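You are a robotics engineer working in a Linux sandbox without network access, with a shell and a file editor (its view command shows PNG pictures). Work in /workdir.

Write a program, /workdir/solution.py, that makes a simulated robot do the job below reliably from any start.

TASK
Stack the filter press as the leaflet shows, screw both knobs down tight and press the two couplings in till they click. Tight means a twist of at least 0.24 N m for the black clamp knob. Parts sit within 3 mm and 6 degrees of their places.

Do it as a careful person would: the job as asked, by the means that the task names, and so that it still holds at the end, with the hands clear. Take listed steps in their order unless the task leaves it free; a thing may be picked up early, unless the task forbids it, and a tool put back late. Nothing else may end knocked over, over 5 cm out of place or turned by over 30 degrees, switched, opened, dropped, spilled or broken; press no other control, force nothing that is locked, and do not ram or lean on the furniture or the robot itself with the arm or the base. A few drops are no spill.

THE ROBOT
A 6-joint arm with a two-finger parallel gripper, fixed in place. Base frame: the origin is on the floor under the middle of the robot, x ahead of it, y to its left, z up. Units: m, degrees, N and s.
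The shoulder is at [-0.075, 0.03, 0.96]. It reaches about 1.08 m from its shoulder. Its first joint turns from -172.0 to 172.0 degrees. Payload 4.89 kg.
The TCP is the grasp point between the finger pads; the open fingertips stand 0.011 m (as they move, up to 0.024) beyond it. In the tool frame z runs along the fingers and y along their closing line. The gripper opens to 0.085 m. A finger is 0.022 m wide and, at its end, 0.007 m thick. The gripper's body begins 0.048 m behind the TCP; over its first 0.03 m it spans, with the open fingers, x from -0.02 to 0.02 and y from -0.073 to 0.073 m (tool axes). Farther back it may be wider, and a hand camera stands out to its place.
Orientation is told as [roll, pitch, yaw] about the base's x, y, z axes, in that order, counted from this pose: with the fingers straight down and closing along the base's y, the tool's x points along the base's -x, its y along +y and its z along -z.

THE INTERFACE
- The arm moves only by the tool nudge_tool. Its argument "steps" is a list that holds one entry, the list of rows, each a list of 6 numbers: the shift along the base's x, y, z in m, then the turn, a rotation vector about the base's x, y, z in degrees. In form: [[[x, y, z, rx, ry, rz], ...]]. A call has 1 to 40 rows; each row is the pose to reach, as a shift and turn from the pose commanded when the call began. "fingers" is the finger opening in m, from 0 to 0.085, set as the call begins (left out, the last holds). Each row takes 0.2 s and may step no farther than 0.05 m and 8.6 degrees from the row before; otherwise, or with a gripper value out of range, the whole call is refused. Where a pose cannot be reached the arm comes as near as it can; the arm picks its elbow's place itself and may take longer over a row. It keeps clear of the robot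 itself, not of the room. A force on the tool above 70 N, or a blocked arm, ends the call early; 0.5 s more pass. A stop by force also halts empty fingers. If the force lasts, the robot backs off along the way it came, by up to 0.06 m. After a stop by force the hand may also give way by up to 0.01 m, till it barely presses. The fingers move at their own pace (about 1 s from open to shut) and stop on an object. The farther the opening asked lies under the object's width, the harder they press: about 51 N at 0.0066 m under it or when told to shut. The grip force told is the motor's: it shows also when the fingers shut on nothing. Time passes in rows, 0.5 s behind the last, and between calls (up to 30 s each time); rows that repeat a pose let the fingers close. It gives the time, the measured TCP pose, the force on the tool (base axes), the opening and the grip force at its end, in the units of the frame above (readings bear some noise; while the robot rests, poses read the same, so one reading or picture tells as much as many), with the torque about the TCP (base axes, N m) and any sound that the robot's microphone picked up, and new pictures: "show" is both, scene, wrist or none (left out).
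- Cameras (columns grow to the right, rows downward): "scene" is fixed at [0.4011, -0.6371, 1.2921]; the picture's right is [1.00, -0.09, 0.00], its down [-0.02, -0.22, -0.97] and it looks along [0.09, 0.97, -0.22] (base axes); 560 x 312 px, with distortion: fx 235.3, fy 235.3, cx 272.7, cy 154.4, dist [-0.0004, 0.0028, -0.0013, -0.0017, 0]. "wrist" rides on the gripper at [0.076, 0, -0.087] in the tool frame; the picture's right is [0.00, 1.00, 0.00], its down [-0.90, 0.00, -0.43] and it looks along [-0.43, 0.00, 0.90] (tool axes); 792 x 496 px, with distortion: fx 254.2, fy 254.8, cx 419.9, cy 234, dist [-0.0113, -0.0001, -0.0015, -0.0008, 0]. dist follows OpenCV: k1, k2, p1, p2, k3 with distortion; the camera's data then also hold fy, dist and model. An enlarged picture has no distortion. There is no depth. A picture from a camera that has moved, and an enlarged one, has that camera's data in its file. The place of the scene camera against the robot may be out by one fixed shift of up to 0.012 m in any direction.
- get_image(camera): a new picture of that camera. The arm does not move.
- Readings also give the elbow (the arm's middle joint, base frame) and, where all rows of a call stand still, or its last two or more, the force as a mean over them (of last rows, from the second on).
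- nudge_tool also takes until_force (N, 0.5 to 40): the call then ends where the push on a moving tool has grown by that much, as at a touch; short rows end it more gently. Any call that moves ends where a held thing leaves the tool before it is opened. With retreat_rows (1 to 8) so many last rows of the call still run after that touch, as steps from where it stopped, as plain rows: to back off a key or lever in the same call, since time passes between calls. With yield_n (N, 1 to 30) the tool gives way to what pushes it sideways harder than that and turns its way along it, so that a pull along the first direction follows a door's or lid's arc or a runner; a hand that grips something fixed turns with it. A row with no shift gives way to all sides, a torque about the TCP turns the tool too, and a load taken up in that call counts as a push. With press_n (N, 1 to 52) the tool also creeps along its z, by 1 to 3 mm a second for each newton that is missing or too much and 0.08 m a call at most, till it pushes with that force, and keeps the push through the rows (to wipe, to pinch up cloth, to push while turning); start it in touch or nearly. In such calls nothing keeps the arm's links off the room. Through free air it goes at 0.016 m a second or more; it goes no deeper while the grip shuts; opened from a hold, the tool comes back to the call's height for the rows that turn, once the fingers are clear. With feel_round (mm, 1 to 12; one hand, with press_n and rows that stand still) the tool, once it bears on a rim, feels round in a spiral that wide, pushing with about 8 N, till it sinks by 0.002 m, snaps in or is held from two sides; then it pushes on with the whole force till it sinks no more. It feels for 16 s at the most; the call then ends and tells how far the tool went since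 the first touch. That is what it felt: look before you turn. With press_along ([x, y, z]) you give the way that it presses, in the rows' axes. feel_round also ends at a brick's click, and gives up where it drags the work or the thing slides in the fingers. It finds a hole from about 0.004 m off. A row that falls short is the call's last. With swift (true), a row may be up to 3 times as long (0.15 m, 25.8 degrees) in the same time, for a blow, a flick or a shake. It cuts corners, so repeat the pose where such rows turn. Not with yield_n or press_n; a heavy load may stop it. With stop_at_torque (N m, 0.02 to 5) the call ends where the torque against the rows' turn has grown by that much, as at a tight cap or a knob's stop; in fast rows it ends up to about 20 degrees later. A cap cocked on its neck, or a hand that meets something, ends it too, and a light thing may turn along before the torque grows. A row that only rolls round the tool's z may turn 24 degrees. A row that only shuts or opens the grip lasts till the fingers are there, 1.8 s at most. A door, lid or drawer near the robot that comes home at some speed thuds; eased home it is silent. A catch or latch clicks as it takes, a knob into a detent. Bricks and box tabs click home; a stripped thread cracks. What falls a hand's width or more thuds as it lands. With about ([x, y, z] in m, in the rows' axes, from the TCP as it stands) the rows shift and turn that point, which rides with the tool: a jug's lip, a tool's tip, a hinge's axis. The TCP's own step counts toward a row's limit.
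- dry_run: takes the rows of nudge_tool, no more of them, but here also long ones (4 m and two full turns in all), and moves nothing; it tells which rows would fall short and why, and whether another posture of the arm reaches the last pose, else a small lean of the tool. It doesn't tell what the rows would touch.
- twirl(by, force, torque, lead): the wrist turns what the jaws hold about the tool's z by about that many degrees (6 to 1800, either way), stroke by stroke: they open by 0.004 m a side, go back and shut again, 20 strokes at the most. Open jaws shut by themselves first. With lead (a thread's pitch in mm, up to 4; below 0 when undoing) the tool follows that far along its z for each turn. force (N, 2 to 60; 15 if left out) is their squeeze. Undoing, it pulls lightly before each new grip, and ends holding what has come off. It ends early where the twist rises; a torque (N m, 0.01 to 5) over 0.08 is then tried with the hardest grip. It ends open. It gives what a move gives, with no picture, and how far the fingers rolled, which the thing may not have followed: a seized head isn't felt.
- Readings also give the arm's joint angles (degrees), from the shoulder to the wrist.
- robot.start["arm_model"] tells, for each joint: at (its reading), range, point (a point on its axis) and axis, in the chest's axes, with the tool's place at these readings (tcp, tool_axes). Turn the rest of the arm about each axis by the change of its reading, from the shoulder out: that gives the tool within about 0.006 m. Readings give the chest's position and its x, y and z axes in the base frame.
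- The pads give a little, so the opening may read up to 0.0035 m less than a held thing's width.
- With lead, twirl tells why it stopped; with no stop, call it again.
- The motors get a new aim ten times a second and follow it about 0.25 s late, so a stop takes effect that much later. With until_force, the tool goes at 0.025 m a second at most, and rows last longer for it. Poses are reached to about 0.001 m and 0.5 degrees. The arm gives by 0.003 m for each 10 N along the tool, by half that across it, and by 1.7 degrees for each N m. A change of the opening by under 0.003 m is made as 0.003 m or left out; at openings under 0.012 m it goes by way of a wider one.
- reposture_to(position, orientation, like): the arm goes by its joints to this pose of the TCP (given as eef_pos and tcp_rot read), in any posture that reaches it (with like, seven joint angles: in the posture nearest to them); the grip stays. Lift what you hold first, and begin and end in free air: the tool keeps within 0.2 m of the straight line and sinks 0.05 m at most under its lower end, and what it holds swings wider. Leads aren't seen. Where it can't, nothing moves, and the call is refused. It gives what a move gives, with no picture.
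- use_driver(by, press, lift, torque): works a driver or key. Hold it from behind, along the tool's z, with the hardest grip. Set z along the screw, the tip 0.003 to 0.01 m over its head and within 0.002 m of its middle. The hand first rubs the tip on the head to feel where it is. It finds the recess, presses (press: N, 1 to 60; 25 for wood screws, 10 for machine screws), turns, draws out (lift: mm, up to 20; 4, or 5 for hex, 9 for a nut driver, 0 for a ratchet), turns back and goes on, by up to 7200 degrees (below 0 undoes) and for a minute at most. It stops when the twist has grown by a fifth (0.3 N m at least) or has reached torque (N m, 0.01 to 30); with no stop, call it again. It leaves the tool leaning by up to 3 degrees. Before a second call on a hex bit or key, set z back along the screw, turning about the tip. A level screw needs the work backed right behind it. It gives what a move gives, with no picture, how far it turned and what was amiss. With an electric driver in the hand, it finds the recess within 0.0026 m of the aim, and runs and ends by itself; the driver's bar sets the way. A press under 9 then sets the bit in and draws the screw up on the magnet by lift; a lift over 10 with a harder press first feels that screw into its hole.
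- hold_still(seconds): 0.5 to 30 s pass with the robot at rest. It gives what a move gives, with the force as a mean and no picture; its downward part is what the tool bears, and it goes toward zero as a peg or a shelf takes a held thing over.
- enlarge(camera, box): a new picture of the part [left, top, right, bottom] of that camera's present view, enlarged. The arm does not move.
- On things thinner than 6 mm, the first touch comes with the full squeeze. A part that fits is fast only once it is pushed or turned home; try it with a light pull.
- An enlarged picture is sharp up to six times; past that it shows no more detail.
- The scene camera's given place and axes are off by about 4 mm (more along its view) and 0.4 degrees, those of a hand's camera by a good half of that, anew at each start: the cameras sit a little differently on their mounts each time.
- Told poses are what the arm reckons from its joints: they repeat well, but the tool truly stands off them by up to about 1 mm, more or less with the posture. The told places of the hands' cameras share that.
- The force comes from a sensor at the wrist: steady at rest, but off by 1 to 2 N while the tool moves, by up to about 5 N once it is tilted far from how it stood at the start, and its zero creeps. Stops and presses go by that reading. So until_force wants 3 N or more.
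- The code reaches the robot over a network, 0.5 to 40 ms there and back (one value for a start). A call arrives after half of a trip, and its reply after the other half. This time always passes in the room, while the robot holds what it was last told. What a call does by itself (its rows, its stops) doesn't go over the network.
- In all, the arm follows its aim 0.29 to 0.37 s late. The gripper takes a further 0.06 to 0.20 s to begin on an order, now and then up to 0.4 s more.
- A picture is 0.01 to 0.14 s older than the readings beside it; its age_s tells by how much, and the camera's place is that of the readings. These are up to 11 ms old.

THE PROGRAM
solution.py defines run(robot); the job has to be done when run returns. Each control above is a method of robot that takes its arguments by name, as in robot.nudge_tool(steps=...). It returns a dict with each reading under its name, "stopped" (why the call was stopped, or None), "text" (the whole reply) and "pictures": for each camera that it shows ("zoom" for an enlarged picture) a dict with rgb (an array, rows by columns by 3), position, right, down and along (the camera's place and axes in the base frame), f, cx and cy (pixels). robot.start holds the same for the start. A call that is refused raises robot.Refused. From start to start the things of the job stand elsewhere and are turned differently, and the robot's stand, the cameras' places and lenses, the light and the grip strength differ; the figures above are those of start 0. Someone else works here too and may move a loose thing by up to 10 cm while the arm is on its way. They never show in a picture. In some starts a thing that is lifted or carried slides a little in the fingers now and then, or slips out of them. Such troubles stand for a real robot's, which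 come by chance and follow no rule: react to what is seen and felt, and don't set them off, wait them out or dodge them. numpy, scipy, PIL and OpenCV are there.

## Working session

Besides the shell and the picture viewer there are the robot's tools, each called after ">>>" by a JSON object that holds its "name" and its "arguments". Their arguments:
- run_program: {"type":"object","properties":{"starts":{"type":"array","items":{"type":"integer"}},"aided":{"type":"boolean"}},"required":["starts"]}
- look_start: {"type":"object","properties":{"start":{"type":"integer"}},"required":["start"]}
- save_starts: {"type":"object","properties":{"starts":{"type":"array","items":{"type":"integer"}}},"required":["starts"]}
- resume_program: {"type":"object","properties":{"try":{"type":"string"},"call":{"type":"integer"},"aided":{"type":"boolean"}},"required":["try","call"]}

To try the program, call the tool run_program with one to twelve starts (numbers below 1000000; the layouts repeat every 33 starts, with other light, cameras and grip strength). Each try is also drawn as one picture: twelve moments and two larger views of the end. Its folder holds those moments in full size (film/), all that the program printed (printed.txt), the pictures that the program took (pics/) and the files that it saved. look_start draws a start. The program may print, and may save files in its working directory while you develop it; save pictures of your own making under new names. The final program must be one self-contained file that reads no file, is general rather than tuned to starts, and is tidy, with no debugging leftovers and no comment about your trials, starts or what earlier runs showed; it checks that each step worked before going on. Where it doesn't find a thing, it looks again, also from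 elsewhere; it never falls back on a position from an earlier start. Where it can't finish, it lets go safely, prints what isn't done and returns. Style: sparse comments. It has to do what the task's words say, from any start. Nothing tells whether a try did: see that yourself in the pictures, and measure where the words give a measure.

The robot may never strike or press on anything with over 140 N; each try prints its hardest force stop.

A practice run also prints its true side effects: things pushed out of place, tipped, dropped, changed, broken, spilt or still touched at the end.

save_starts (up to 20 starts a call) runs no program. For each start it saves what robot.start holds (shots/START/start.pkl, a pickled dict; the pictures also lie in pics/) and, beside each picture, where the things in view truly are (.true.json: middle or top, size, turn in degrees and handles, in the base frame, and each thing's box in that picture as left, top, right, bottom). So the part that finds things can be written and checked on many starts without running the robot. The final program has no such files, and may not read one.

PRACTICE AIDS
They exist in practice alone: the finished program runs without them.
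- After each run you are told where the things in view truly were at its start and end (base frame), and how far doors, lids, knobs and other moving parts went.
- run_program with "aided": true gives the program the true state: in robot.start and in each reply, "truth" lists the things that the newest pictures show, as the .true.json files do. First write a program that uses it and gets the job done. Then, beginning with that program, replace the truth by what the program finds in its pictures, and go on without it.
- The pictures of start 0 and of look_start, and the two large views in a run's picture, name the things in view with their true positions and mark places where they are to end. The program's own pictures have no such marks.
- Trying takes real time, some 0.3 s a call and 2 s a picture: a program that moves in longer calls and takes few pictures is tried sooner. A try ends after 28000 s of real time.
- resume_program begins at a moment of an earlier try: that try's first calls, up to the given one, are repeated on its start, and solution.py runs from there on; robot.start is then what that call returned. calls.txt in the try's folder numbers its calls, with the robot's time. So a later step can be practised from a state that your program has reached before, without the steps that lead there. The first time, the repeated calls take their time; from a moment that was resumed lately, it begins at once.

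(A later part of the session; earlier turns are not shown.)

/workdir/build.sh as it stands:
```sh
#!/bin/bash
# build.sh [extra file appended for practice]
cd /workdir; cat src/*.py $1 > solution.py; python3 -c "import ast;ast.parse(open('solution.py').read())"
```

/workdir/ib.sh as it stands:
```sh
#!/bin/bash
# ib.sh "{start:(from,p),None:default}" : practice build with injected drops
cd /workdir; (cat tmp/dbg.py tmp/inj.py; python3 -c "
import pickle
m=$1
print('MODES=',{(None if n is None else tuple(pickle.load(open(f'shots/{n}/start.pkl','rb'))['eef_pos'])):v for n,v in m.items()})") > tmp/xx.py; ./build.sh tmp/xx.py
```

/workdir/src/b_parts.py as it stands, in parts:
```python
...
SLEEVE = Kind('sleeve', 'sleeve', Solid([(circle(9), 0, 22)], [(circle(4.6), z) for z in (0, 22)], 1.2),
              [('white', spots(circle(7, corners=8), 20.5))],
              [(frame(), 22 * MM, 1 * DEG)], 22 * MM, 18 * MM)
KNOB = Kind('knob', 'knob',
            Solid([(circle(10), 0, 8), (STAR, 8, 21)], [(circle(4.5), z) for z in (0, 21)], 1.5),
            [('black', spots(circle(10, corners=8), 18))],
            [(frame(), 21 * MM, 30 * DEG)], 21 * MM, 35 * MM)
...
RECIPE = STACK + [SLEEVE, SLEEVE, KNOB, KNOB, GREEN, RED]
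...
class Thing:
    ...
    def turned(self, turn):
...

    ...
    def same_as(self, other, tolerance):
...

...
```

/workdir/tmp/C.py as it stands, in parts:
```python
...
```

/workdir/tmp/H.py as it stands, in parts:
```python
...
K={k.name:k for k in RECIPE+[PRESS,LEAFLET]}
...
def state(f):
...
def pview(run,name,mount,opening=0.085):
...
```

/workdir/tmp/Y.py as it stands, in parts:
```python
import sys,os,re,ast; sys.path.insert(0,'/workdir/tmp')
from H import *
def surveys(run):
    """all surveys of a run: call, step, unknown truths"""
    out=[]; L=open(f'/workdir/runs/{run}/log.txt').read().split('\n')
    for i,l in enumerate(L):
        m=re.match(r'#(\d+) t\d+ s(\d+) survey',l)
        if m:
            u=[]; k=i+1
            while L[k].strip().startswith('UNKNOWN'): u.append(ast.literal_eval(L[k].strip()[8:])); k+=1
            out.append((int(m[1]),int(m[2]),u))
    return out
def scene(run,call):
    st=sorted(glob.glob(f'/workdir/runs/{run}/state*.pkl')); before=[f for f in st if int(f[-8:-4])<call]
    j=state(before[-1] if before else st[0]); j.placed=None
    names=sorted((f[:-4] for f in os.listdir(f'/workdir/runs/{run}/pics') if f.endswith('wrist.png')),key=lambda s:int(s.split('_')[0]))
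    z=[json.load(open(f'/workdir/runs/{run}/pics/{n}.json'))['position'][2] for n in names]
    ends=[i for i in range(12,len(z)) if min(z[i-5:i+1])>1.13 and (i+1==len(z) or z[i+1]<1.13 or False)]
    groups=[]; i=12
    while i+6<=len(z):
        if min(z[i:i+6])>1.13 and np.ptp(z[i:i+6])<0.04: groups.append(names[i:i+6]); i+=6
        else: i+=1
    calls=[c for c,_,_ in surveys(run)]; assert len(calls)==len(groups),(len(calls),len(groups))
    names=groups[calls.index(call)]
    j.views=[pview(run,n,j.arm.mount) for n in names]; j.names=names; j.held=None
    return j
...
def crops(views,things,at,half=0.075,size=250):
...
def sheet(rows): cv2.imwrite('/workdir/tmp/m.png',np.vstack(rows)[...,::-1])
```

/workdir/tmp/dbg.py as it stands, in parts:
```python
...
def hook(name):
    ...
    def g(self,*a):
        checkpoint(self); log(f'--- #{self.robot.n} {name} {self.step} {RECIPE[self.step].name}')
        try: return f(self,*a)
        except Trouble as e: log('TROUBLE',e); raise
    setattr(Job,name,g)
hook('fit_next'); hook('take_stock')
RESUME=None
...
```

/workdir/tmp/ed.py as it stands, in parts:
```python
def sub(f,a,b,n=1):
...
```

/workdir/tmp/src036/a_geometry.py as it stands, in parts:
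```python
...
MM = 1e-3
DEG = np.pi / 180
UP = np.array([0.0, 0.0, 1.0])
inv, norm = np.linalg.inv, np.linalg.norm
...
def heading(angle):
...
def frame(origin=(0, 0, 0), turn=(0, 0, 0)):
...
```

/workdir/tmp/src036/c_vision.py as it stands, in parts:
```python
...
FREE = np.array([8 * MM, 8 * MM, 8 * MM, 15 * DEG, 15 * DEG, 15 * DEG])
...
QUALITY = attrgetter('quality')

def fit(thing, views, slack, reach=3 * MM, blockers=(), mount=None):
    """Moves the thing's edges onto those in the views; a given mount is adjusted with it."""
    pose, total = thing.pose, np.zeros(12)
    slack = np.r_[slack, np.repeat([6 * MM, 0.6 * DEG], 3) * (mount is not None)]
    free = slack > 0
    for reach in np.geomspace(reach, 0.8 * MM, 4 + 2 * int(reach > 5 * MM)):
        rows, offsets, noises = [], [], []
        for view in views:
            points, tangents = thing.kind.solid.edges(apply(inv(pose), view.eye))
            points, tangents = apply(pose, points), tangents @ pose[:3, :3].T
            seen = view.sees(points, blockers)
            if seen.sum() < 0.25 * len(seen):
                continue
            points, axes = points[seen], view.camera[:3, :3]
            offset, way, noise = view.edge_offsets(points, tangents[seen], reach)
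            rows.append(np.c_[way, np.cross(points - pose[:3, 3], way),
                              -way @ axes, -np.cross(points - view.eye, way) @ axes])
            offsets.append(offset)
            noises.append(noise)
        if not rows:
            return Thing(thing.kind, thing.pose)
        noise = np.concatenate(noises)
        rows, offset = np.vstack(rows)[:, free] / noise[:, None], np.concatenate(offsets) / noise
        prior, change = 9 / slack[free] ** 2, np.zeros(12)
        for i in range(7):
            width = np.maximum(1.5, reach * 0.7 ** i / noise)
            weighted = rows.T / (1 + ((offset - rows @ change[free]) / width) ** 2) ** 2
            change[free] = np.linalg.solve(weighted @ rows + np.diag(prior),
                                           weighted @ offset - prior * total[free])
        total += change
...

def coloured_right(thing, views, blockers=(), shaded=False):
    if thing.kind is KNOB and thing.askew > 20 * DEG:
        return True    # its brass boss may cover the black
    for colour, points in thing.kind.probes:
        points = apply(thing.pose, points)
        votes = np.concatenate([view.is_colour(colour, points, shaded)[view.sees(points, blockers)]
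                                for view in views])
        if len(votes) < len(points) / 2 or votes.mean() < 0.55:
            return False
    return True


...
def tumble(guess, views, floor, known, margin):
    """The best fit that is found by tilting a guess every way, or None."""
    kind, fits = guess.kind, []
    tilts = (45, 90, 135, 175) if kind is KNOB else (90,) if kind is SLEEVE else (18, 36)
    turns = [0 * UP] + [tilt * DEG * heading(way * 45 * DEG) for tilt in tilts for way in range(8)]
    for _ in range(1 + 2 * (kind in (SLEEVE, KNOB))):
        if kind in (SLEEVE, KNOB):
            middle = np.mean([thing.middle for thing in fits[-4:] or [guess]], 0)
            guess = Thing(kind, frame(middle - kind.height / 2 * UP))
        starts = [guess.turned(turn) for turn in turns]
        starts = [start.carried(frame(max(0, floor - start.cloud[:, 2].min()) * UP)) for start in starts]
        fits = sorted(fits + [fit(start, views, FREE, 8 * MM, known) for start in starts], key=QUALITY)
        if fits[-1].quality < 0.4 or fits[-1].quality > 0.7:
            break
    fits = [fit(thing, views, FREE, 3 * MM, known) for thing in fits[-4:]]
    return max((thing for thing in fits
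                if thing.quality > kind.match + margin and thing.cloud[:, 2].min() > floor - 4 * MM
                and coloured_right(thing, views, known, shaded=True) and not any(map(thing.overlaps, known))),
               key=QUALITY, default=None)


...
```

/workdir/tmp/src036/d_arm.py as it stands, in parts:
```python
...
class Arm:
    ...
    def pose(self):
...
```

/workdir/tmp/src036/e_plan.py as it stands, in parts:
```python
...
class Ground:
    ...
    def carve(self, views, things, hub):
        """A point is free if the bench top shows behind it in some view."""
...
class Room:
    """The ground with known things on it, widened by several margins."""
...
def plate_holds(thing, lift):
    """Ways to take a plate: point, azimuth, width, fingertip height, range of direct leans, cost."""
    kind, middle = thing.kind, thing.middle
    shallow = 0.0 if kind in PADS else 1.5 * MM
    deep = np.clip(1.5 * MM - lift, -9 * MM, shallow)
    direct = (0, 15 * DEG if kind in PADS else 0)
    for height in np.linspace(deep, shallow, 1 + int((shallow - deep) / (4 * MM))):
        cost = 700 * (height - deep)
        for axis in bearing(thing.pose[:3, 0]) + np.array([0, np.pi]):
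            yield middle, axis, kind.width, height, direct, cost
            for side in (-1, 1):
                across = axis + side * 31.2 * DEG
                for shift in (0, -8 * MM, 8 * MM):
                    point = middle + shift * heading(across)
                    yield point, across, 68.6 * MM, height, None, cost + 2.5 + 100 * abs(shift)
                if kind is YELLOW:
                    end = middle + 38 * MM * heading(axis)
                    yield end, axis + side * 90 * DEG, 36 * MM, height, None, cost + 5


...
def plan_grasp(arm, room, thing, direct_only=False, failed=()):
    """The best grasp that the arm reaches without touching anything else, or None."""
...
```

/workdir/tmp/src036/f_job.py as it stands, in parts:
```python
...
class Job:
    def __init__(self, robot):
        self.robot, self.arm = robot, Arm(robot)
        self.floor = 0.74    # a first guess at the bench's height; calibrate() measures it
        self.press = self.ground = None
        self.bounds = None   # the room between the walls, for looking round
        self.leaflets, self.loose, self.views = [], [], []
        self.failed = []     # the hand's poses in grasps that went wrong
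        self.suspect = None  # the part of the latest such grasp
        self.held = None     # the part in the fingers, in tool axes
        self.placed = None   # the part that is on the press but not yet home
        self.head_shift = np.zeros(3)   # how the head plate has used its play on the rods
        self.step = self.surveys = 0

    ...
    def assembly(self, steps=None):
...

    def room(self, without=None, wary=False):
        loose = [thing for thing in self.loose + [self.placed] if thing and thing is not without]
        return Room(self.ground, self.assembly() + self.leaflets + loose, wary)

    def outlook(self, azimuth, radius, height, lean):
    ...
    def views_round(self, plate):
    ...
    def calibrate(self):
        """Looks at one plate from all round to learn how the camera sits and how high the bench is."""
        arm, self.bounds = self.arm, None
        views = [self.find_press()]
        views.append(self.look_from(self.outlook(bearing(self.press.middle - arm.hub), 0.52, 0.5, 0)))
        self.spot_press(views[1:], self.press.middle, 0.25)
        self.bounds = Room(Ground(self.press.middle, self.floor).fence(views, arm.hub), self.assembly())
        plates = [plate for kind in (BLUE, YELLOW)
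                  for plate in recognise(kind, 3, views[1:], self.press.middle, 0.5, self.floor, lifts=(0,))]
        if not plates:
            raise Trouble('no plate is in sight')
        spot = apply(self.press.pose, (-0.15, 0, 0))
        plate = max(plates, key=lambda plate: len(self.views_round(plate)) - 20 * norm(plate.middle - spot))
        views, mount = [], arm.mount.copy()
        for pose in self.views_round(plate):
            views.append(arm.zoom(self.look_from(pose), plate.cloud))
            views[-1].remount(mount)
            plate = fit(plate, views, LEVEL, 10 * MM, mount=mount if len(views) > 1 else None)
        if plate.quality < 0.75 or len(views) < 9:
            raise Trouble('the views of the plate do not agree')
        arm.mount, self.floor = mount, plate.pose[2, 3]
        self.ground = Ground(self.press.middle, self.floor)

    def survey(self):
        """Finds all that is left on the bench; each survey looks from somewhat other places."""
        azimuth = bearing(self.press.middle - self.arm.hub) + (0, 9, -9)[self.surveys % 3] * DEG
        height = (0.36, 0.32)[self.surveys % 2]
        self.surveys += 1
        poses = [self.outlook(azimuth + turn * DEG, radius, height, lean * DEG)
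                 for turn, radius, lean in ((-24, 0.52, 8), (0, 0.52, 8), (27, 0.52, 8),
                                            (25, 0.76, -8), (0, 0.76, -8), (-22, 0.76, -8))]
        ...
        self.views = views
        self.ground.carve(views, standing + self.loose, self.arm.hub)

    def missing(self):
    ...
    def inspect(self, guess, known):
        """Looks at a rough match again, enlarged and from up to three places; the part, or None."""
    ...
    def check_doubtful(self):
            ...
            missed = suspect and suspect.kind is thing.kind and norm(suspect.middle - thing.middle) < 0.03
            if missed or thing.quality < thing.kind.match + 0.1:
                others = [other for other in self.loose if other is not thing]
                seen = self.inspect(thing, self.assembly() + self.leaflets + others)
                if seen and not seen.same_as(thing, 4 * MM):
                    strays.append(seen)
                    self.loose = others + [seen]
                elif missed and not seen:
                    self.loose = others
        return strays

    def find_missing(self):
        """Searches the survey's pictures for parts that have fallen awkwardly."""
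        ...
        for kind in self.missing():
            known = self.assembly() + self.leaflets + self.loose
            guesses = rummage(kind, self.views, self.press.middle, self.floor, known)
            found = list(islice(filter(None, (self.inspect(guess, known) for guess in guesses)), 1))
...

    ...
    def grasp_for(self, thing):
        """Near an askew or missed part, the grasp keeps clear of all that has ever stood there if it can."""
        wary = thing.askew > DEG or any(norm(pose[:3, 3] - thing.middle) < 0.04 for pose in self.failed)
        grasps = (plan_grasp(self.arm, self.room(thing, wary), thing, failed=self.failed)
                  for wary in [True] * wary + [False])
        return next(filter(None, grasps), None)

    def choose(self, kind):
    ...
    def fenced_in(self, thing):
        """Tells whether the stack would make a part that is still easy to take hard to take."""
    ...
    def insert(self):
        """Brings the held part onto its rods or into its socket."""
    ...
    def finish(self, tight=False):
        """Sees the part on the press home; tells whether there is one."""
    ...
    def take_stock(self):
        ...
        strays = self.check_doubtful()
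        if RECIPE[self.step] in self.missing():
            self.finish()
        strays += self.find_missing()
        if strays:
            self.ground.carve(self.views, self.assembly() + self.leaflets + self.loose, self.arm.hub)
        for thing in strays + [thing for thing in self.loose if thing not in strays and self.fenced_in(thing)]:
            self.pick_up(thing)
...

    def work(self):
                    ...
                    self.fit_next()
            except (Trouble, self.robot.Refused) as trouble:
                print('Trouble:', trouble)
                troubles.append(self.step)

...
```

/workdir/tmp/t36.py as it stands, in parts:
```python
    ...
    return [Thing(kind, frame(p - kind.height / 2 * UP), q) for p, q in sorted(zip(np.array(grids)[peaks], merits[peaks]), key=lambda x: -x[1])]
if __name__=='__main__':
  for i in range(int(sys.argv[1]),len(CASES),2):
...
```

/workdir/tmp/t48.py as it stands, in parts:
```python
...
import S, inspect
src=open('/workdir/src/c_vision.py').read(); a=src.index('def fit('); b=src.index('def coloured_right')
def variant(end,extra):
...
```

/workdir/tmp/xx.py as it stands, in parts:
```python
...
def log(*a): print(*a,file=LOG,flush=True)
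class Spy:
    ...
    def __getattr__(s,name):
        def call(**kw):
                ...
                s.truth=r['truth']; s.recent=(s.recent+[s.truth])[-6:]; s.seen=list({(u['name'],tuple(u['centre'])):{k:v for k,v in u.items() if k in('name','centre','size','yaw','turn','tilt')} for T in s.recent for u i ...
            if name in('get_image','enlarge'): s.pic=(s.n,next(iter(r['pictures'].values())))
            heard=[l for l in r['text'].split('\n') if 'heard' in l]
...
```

```bash
cd /workdir; export OMP_NUM_THREADS=1; cat > tmp/t49.py <<'E'
import sys; sys.path.insert(0,'/workdir/tmp')
from Y import *
import S
src=open('/workdir/src/c_vision.py').read(); a=src.index('def fit('); b=src.index('def coloured_right')
def variant(floor):
    s=src[a:b].replace('noise = np.concatenate(noises)',f'noise = np.maximum(np.concatenate(noises), {floor} * MM * (len(views) > 1))')
    g=dict(vars(S)); exec(s,g); return g['fit']
def inspections(run):
    L=open(f'/workdir/runs/{run}/log.txt').read()
    names=[f[:-4] for f in sorted(os.listdir(f'/workdir/runs/{run}/pics'),key=lambda s:int(s.split('_')[0])) if f.endswith('png') and 'scene' not in f]
    calls=[l.split() for l in open(f'/workdir/runs/{run}/calls.txt') if l[0].isdigit()]
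    idx={}; k=0
    for c in calls:
        if c[3] in('get_image','enlarge'): k+=1; idx[int(c[0])]=k
    for m in re.finditer(r'#(\d+) t\d+ s(\d+) inspect (.*?) q([\d.]+) tilt (\d+) at \[(.*?)\] (.*?) -> (.*)',L):
        n=int(m[1]); 
        if n not in idx: continue
        k=idx[n]; z=[x for x in names[k-5:k+1] if 'zoom' in x]
        yield dict(run=run,call=n,step=int(m[2]),kind=K[m[3]],tilt=int(m[5]),at=np.array(m[6].split(),float)*1e-3,true='FALSE' not in m[7],got=m[8][:22],zooms=z)
if __name__=='__main__':
  V=[variant(f) for f in (0,0.3,0.45)]; rows=[]
  for run in sorted(os.path.basename(r) for r in glob.glob('/workdir/runs/036_start*')):
    for c in inspections(run):
        st=sorted(glob.glob(f'/workdir/runs/{run}/state*.pkl')); j=state([f for f in st if int(f[-8:-4])<=c['call']+40][-1]); j.step=c['step']
        k=c['kind']; known=j.assembly()+j.leaflets+[t for t in j.loose if norm(t.middle-c['at'])>0.015]
        zs=[pview(run,n,j.arm.mount) for n in c['zooms']]
        for z,n in zip(zs,c['zooms']): z.tone=pview(run,f"{int(n.split('_')[0])-1:03d}_wrist",j.arm.mount).tone
        g=Thing(k,frame(c['at']-k.height/2*UP))
        if k.form=='plate': starts=[g.turned(y*DEG*UP) for y in range(0,180,6)]
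        else: starts=[g.turned(y*DEG*UP).turned(c['tilt']*DEG*heading(w*30*DEG)) for w in range(12 if c['tilt']>5 else 1) for y in ((0,10,20) if k is KNOB else (0,))]
        best=max((fit(s,zs,FREE,8*MM,known) for s in starts),key=QUALITY); out=[]
        for f in V:
            S.fit=f; t=tumble(best,zs,j.floor,known,-0.3); out.append(t and f'{t.quality:.2f}/{t.tilt/DEG:.0f}')
        S.fit=fit
        print(run,c['call'],k.name,c['true'],c['got'],'|',f'{best.quality:.2f}',coloured_right(best,zs,known,shaded=True),any(map(best.overlaps,known)),out,flush=True)
        if 'NONE' in c['got']: rows.append(crops(zs,[best],best.middle,max(0.03,k.width),250) if len(zs)==3 else None)
  rows=[r for r in rows if r is not None]; rows+=[rows[0]*0]*(len(rows)%2)
  sheet([np.hstack(rows[i:i+2]) for i in range(0,len(rows),2)][:6])
E
python3 tmp/t49.py
```

```text
036_start1 148 yellow frame True yellow frame q0.73 til | 0.86 True False ['0.86/0', '0.99/0', '1.00/0']
036_start10 70 black pad True black pad q0.80 tilt 0 | 0.81 True False ['0.81/1', '0.88/1', '0.89/1']
036_start10 414 sleeve True NONE | 0.73 True False ['0.59/77', '0.73/100', '0.85/100']
036_start10 473 sleeve False NONE | 0.37 True False ['0.45/62', '0.51/62', '0.57/118']
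036_start10 521 sleeve True sleeve q0.74 tilt 90 a | 0.73 True False ['0.73/86', '0.84/94', '0.92/94']
036_start13 582 sleeve True sleeve q0.78 tilt 90 a | 0.91 True False ['0.91/90', '0.96/90', '0.99/90']
036_start14 463 sleeve True NONE | 0.88 True False ['0.88/0', '0.94/0', '0.99/0']
036_start14 478 sleeve True sleeve q0.72 tilt 0 at | 0.87 True False ['0.86/0', '0.95/0', '0.98/0']
036_start14 535 sleeve False NONE | 0.32 False False [None, '0.34/83', '0.42/97']
036_start14 571 sleeve True sleeve q0.72 tilt 90 a | 0.75 True False ['0.76/90', '0.89/90', '0.95/90']
036_start15 126 black pad True black pad q0.81 tilt 0 | 0.86 True False ['0.85/1', '0.94/1', '0.98/1']
036_start15 159 white pad True white pad q0.75 tilt 0 | 0.80 True False ['0.80/2', '0.95/2', '0.99/3']
036_start15 192 white pad True white pad q0.87 tilt 0 | 0.84 True False ['0.83/3', '0.98/3', '0.99/3']
036_start15 201 black pad True black pad q0.95 tilt 0 | 0.78 True False ['0.77/1', '0.83/1', '0.86/1']
036_start15 234 white pad True NONE | 0.94 True False ['0.94/3', '0.95/3', '0.99/3']
036_start15 249 white pad True white pad q0.77 tilt 0 | 0.84 True False ['0.84/3', '0.92/3', '0.99/3']
036_start15 498 knob True NONE | 0.62 True False ['0.61/0', '0.67/0', '0.71/0']
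036_start15 513 yellow frame True yellow frame q0.97 til | 0.85 True False ['0.86/21', '0.94/21', '0.99/21']
036_start20 103 blue plate True blue plate q0.83 tilt  | 0.41 True True ['0.73/21', '0.99/21', '1.00/21']
036_start27 518 knob True knob q0.64 tilt 0 at [ | 0.70 True False ['0.70/0', '0.82/0', '0.88/0']
036_start27 623 sleeve False NONE | 0.36 False False ['0.28/92', '0.36/63', None]
036_start27 721 sleeve False NONE | 0.29 False False ['0.39/117', '0.50/63', '0.59/63']
036_start28 449 sleeve False NONE | 0.36 True False ['0.37/5', '0.45/5', '0.52/5']
036_start28 544 sleeve False NONE | 0.30 True False ['0.34/65', '0.43/64', '0.60/117']
036_start28 570 sleeve False NONE | 0.33 False False ['0.29/109', '0.39/104', '0.48/77']
036_start28 612 sleeve False NONE | 0.36 True False ['0.40/22', '0.49/22', '0.59/22']
036_start30 511 sleeve True sleeve q0.81 tilt 0 at | 0.77 True False ['0.75/1', '0.91/1', '0.98/1']
036_start30 553 sleeve False NONE | 0.18 True True [None, None, None]
036_start30 632 sleeve False NONE | 0.38 False False ['0.33/108', None, '0.56/103']
036_start30 674 sleeve False NONE | 0.39 True False ['0.39/18', '0.49/18', '0.58/18']
036_start31 726 green coupling True green coupling q0.65 t | 0.62 True False ['0.63/91', '0.82/91', '0.93/91']
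036_start32 127 blue plate True blue plate q0.67 tilt  | 0.75 True False ['0.75/0', '0.90/0', '0.98/0']
036_start32 242 yellow frame True yellow frame q0.87 til | 0.93 True False ['0.92/0', '0.95/0', '0.97/0']
036_start32 303 blue plate True blue plate q0.71 tilt  | 0.87 True False ['0.87/0', '0.96/0', '1.00/0']
036_start32 759 sleeve False NONE | 0.30 False False ['0.29/98', '0.44/105', '0.47/104']
036_start32 900 sleeve False NONE | 0.32 False False ['0.27/99', '0.36/91', '0.48/89']
036_start32 993 sleeve False NONE | 0.34 False False ['0.31/96', '0.44/101', None]
```

View /workdir/tmp/m.png

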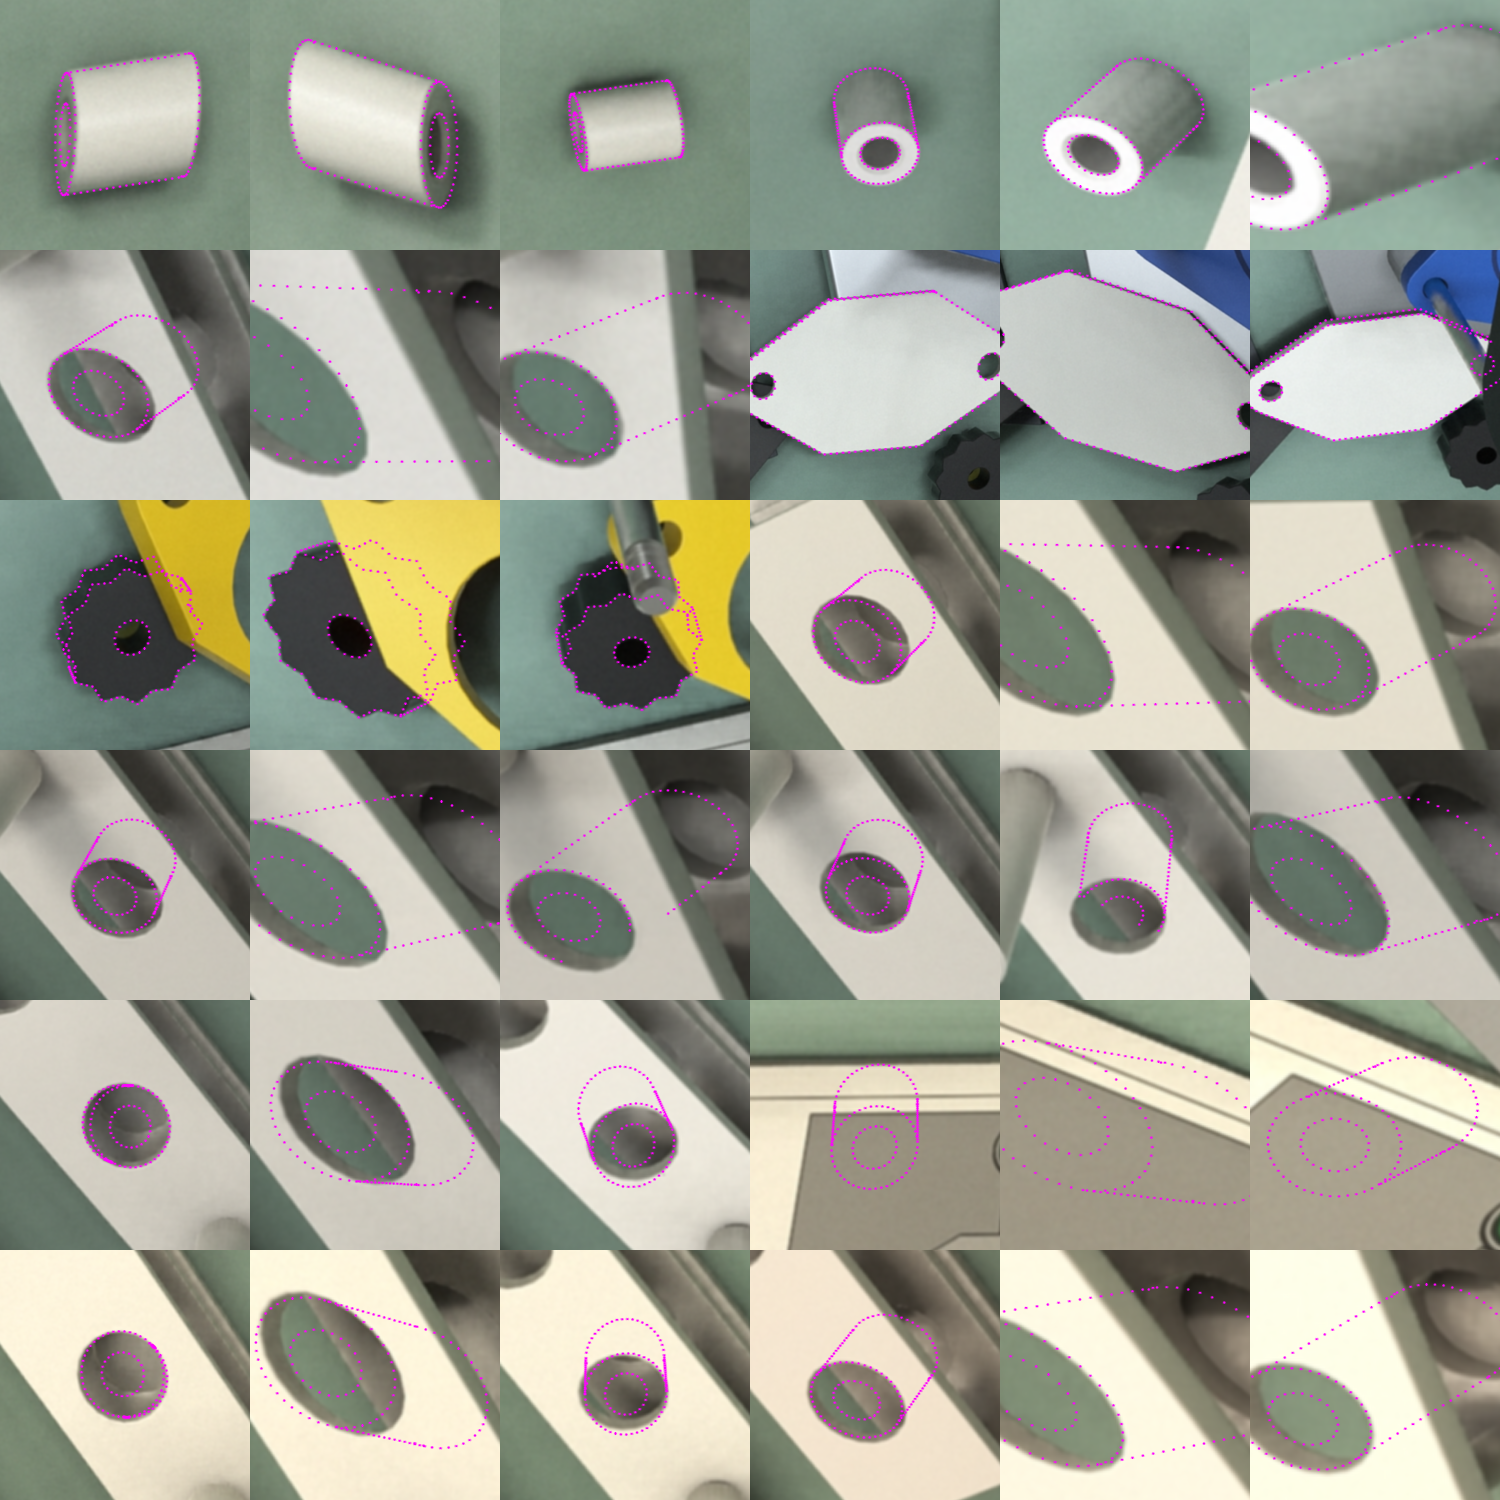

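```bash
cd /workdir; export OMP_NUM_THREADS=1; cat > tmp/e1.py <<'E'
import sys; sys.path.insert(0,'/workdir/tmp')
from ed import *
V,P,J='/workdir/src/c_vision.py','/workdir/src/e_plan.py','/workdir/src/f_job.py'
sub(V,"""    free = slack > 0
    for reach in np.geomspace(reach, 0.8 * MM, 4 + 2 * int(reach > 5 * MM)):""","""    free = slack > 0
    # The arm's own error shifts each view a little against the others.
    scatter = 0.65 * MM if mount is not None else 0.35 * MM * (len(views) > 1)
    for reach in np.geomspace(reach, max(0.8 * MM, 3 * scatter), 6 if reach > 5 * MM else 4):""")
sub(V,"noise = np.concatenate(noises)","noise = np.maximum(np.concatenate(noises), scatter)")
sub(V,"""    kind, fits = guess.kind, []
""","""    kind, middle = guess.kind, guess.middle
    fits = [fit(guess, views, FREE, 4 * MM, known)]
""")
sub(V,"""            middle = np.mean([thing.middle for thing in fits[-4:] or [guess]], 0)
""","")
sub(V,"""        if fits[-1].quality < 0.4 or fits[-1].quality > 0.7:
            break
""","""        if fits[-1].quality < 0.4 or fits[-1].quality > 0.7:
            break
        middle = np.mean([thing.middle for thing in fits[-4:]], 0)
""")
sub(P,"for shift in (0, -8 * MM, 8 * MM):","for shift in (0, -5 * MM, 5 * MM):")
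sub(J,"""        wary = thing.askew > DEG or any(norm(pose[:3, 3] - thing.middle) < 0.04 for pose in self.failed)
        grasps = (plan_grasp(self.arm, self.room(thing, wary), thing, failed=self.failed)
                  for wary in [True] * wary + [False])
        return next(filter(None, grasps), None)
""","""        def plan(wary):
            return plan_grasp(self.arm, self.room(thing, wary), thing, failed=self.failed)

        missed = any(norm(pose[:3, 3] - thing.middle) < 0.04 for pose in self.failed)
        return (missed or thing.askew > DEG) and plan(wary=True) or plan(wary=False)
""")
sub(J,"""            if missed or thing.quality < thing.kind.match + 0.1:
                others = [other for other in self.loose if other is not thing]
                seen = self.inspect(thing, self.assembly() + self.leaflets + others)
                if seen and not seen.same_as(thing, 4 * MM):
                    strays.append(seen)
                    self.loose = others + [seen]
                elif missed and not seen:
                    self.loose = others
""","""            if missed or thing.quality < thing.kind.match + (0.17 if thing.kind is SLEEVE else 0.1):
                self.loose.remove(thing)
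                seen = self.inspect(thing, self.known())
                if seen:
                    self.loose.append(seen)
                    if not seen.same_as(thing, 4 * MM):
                        strays.append(seen)
""")
sub(J,"""            known = self.assembly() + self.leaflets + self.loose
            guesses""","""            known = self.known()
            guesses""")
sub(J,"""    def room(self, without=None, wary=False):
        loose = [thing for thing in self.loose + [self.placed] if thing and thing is not without]
        return Room(self.ground, self.assembly() + self.leaflets + loose, wary)
""","""    def known(self):
        return self.assembly() + self.leaflets + self.loose

    def room(self, without=None, wary=False):
        things = [thing for thing in self.known() + [self.placed] if thing and thing is not without]
        return Room(self.ground, things, wary)
""")
sub(J,"self.ground.carve(views, standing + self.loose, self.arm.hub)","self.ground.carve(views, self.known(), self.arm.hub)")
sub(J,"""        if RECIPE[self.step] in self.missing():
            self.finish()
        strays += self.find_missing()
        if strays:
            self.ground.carve(self.views, self.assembly() + self.leaflets + self.loose, self.arm.hub)
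""","""        if self.placed or RECIPE[self.step] in self.missing():
            self.finish()
        strays += self.find_missing()
        self.ground.carve(self.views, self.known(), self.arm.hub)
""")
sub(J,"""        plate = max(plates, key=lambda plate: len(self.views_round(plate)) - 20 * norm(plate.middle - spot))
        views, mount = [], arm.mount.copy()
""","""        plates.sort(key=lambda plate: 20 * norm(plate.middle - spot) - len(self.views_round(plate)))
        plate, views, mount = plates[self.calibrations % len(plates)], [], arm.mount.copy()
        self.calibrations += 1
""")
sub(J,"if plate.quality < 0.75 or len(views) < 9:","if plate.quality < 0.85 or len(views) < 9:")
sub(J,"self.step = self.surveys = 0","self.step = self.surveys = self.calibrations = 0")
E
python3 tmp/e1.py; grep -n "def take_stock" -A18 src/f_job.py; cat tmp/t38.py
```

```text
515:    def take_stock(self):
516-        self.back_off()
517-        if not self.ground:
518-            self.calibrate()
519-        self.survey()
520-        if self.held:
521-            self.put_down()
522-        strays = self.check_doubtful()
523-        if self.placed or RECIPE[self.step] in self.missing():
524-            self.finish()
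525-        strays += self.find_missing()
526-        self.ground.carve(self.views, self.known(), self.arm.hub)
527-        for thing in strays + [thing for thing in self.loose if thing not in strays and self.fenced_in(thing)]:
528-            self.pick_up(thing)
529-            self.put_down()
530-
531-    def work(self):
532-        troubles = []
533-        while self.step < len(RECIPE) and troubles.count(self.step) < 10:
from C import *
for i in range(int(sys.argv[1]),len(CASES),2):
    c=CASES[i]; u=c['u']; k=NAMES[u['name']]
    j=quick(i); at=np.array(u['centre']); known=j.assembly()+j.leaflets+[t for t in j.loose if norm(t.middle-at)>0.015]
    G=lumps(k,j.views,j.press.middle,j.floor,known)[:12]
    for n,g in enumerate(G):
        if norm(g.middle-at)<0.025:
            t0=time.time(); t=tumble(g,j.views,j.floor,known,-0.2)
            print(c['run'][1:],c['call'],k.name,u['tilt'],'rank',n,((g.middle-at)*1e3).round(),t and (round(norm(t.middle-at)*1e3),round(t.tilt/DEG),round(float(t.quality),2)),'t%.0f'%(time.time()-t0),flush=True); break
    else: print(c['run'],c['call'],'no lump')
```

```bash
cd /workdir; export OMP_NUM_THREADS=1; cat > tmp/e2.py <<'E'
import sys; sys.path.insert(0,'/workdir/tmp')
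from ed import *
J='/workdir/src/f_job.py'
sub(J,"""            except (Trouble, self.robot.Refused) as trouble:
                print('Trouble:', trouble)
                troubles""","""            except Exception as trouble:    # whatever went wrong, the next round looks afresh
                print('Trouble:', trouble)
                troubles""")
D='/workdir/tmp/dbg.py'
sub(D,"""        except Trouble as e: log('TROUBLE',e); raise
""","""        except Trouble as e: log('TROUBLE',e); raise
        except Exception as e: log('CRASH',traceback.format_exc()); raise
""")
E
python3 tmp/e2.py; cat > tmp/t50.py <<'E'
from C import *
# grasp_for, take_stock pieces on saved states
j=state('/workdir/runs/036_start13/'+sorted(f for f in os.listdir('/workdir/runs/036_start13') if f.startswith('state'))[-1])
t=Thing(SLEEVE,frame((0.568,0.252,0.749))@frame(turn=(0,90*DEG,0))@frame((0,0,-0.011))); j.loose.append(t)
g=j.grasp_for(t); print(g.cost,g.width,g.direct)
for t in j.loose: print(t.kind.name, j.grasp_for(t).cost, bool(j.fenced_in(t)))
E
cd tmp; python3 t50.py; (python3 t38.py 0 > a.txt & python3 t38.py 1 > b.txt; wait); cat a.txt b.txt | cut -c1-120
```

```text
16.322077259939775 0.018000000000000002 False
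sleeve 0.15304214876933267 False
knob 0.15373793821730283 False
knob 0.16247180557746838 False
green coupling 4.942854394770131 False
red coupling 3.218711992712083 False
sleeve 16.322077259939775 False
34_start27 444 sleeve 90 rank 0 [ 1. -1.  9.] (2, 88, 0.67) t2
34_start27 507 sleeve 90 rank 0 [ 1. -0.  2.] (1, 90, 0.68) t3
34_start32 556 sleeve 90 rank 0 [3. 1. 2.] (2, 87, 0.75) t1
35_start12 596 knob 180 rank 0 [-3. -1. -0.] (1, 179, 0.81) t3
35_start12 638 knob 180 rank 0 [-3. -1.  7.] (1, 179, 0.81) t4
35_start16 738 sleeve 90 rank 0 [1. 1. 9.] (5, 74, 0.66) t3
35_start17 464 sleeve 90 rank 0 [-2.  1.  2.] (2, 89, 0.66) t3
35_start17 606 knob 152 rank 0 [1. 4. 6.] (1, 154, 0.77) t3
35_start17 677 knob 152 rank 0 [-3.  5.  6.] (1, 154, 0.71) t4
35_start18 387 sleeve 90 rank 1 [ 7. -7.  3.] (4, 87, 0.71) t2
35_start18 656 knob 42 rank 0 [-2.  0.  4.] (4, 42, 0.86) t3
35_start19 705 knob 180 rank 1 [ 0.  5. -0.] (1, 179, 0.76) t4
35_start2 539 knob 180 rank 0 [-5. -7. -1.] (2, 178, 0.72) t5
35_start2 581 knob 180 rank 0 [-5. -4. -1.] (2, 178, 0.74) t4
35_start22 484 sleeve 90 rank 0 [ 4. -2.  2.] (0, 90, 0.69) t1
35_start22 575 sleeve 90 rank 0 [2. 1. 2.] (1, 87, 0.69) t2
35_start23 574 knob 90 rank 0 [-0.  0. -1.] (2, 89, 0.8) t4
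35_start23 645 knob 90 rank 0 [-0. -0. -8.] (1, 90, 0.81) t4
35_start24 546 knob 164 rank 1 [-3.  5.  2.] (2, 165, 0.79) t3
35_start25 576 knob 42 rank 0 [1. 1. 2.] (1, 39, 0.76) t3
35_start25 618 knob 42 rank 0 [1. 1. 2.] (1, 40, 0.75) t3
35_start8 542 knob 90 rank 2 [-7.  0.  5.] (2, 90, 0.84) t3
34_start27 492 sleeve 90 rank 0 [ 2. -1.  9.] (4, 77, 0.68) t2
34_start32 509 sleeve 90 rank 0 [3. 1. 2.] (2, 94, 0.7) t3
34_start32 577 sleeve 90 rank 0 [3. 1. 2.] (2, 94, 0.74) t1
35_start12 617 knob 180 rank 0 [-7.  3. -0.] (1, 178, 0.8) t3
35_start16 717 sleeve 90 rank 0 [1. 1. 9.] (5, 110, 0.69) t1
35_start17 443 sleeve 90 rank 0 [-2.  2.  2.] (1, 94, 0.67) t3
35_start17 485 sleeve 90 rank 0 [-6.  1.  2.] (3, 94, 0.69) t2
35_start17 656 knob 152 rank 0 [-3.  5.  6.] (1, 154, 0.76) t4
35_start18 367 sleeve 90 rank 6 [ 4. -4.  3.] (5, 68, 0.7) t2
35_start18 434 sleeve 90 rank 3 [ 3. -3.  3.] (4, 85, 0.68) t2
35_start19 684 knob 180 rank 0 [0. 1. 7.] (1, 179, 0.79) t3
35_start19 726 knob 180 rank 4 [ 0.  8. -0.] (2, 180, 0.74) t3
35_start2 560 knob 180 rank 0 [-5. -7.  6.] (1, 179, 0.77) t4
35_start22 437 sleeve 90 rank 0 [ 4. -1.  2.] (1, 85, 0.66) t3
35_start22 554 sleeve 90 rank 0 [2. 1. 2.] (2, 96, 0.65) t2
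35_start22 596 sleeve 90 rank 0 [2. 0. 2.] (1, 90, 0.69) t2
35_start23 624 knob 90 rank 0 [-0. -0. -1.] (2, 91, 0.8) t4
35_start24 525 knob 164 rank 9 [ 0.  9. -5.] (2, 164, 0.82) t9
35_start24 567 knob 164 rank 0 [ 1.  9. -5.] (2, 164, 0.88) t3
35_start25 597 knob 42 rank 0 [ 1.  2. -5.] (1, 42, 0.76) t3
35_start8 521 knob 90 rank 0 [ 0.  1. -9.] (2, 90, 0.73) t3
35_start8 563 knob 90 rank 0 [-0.  1. -9.] (2, 90, 0.78) t4
```

```bash
cd /workdir; rm -rf tmp/src037; cp -r src tmp/src037; ./ib.sh "{13:(0,0.4),20:(0,0.4),4:(0,0.4),9:(0,0.4),None:(10,0.8)}"
```

```text
(no output)
```

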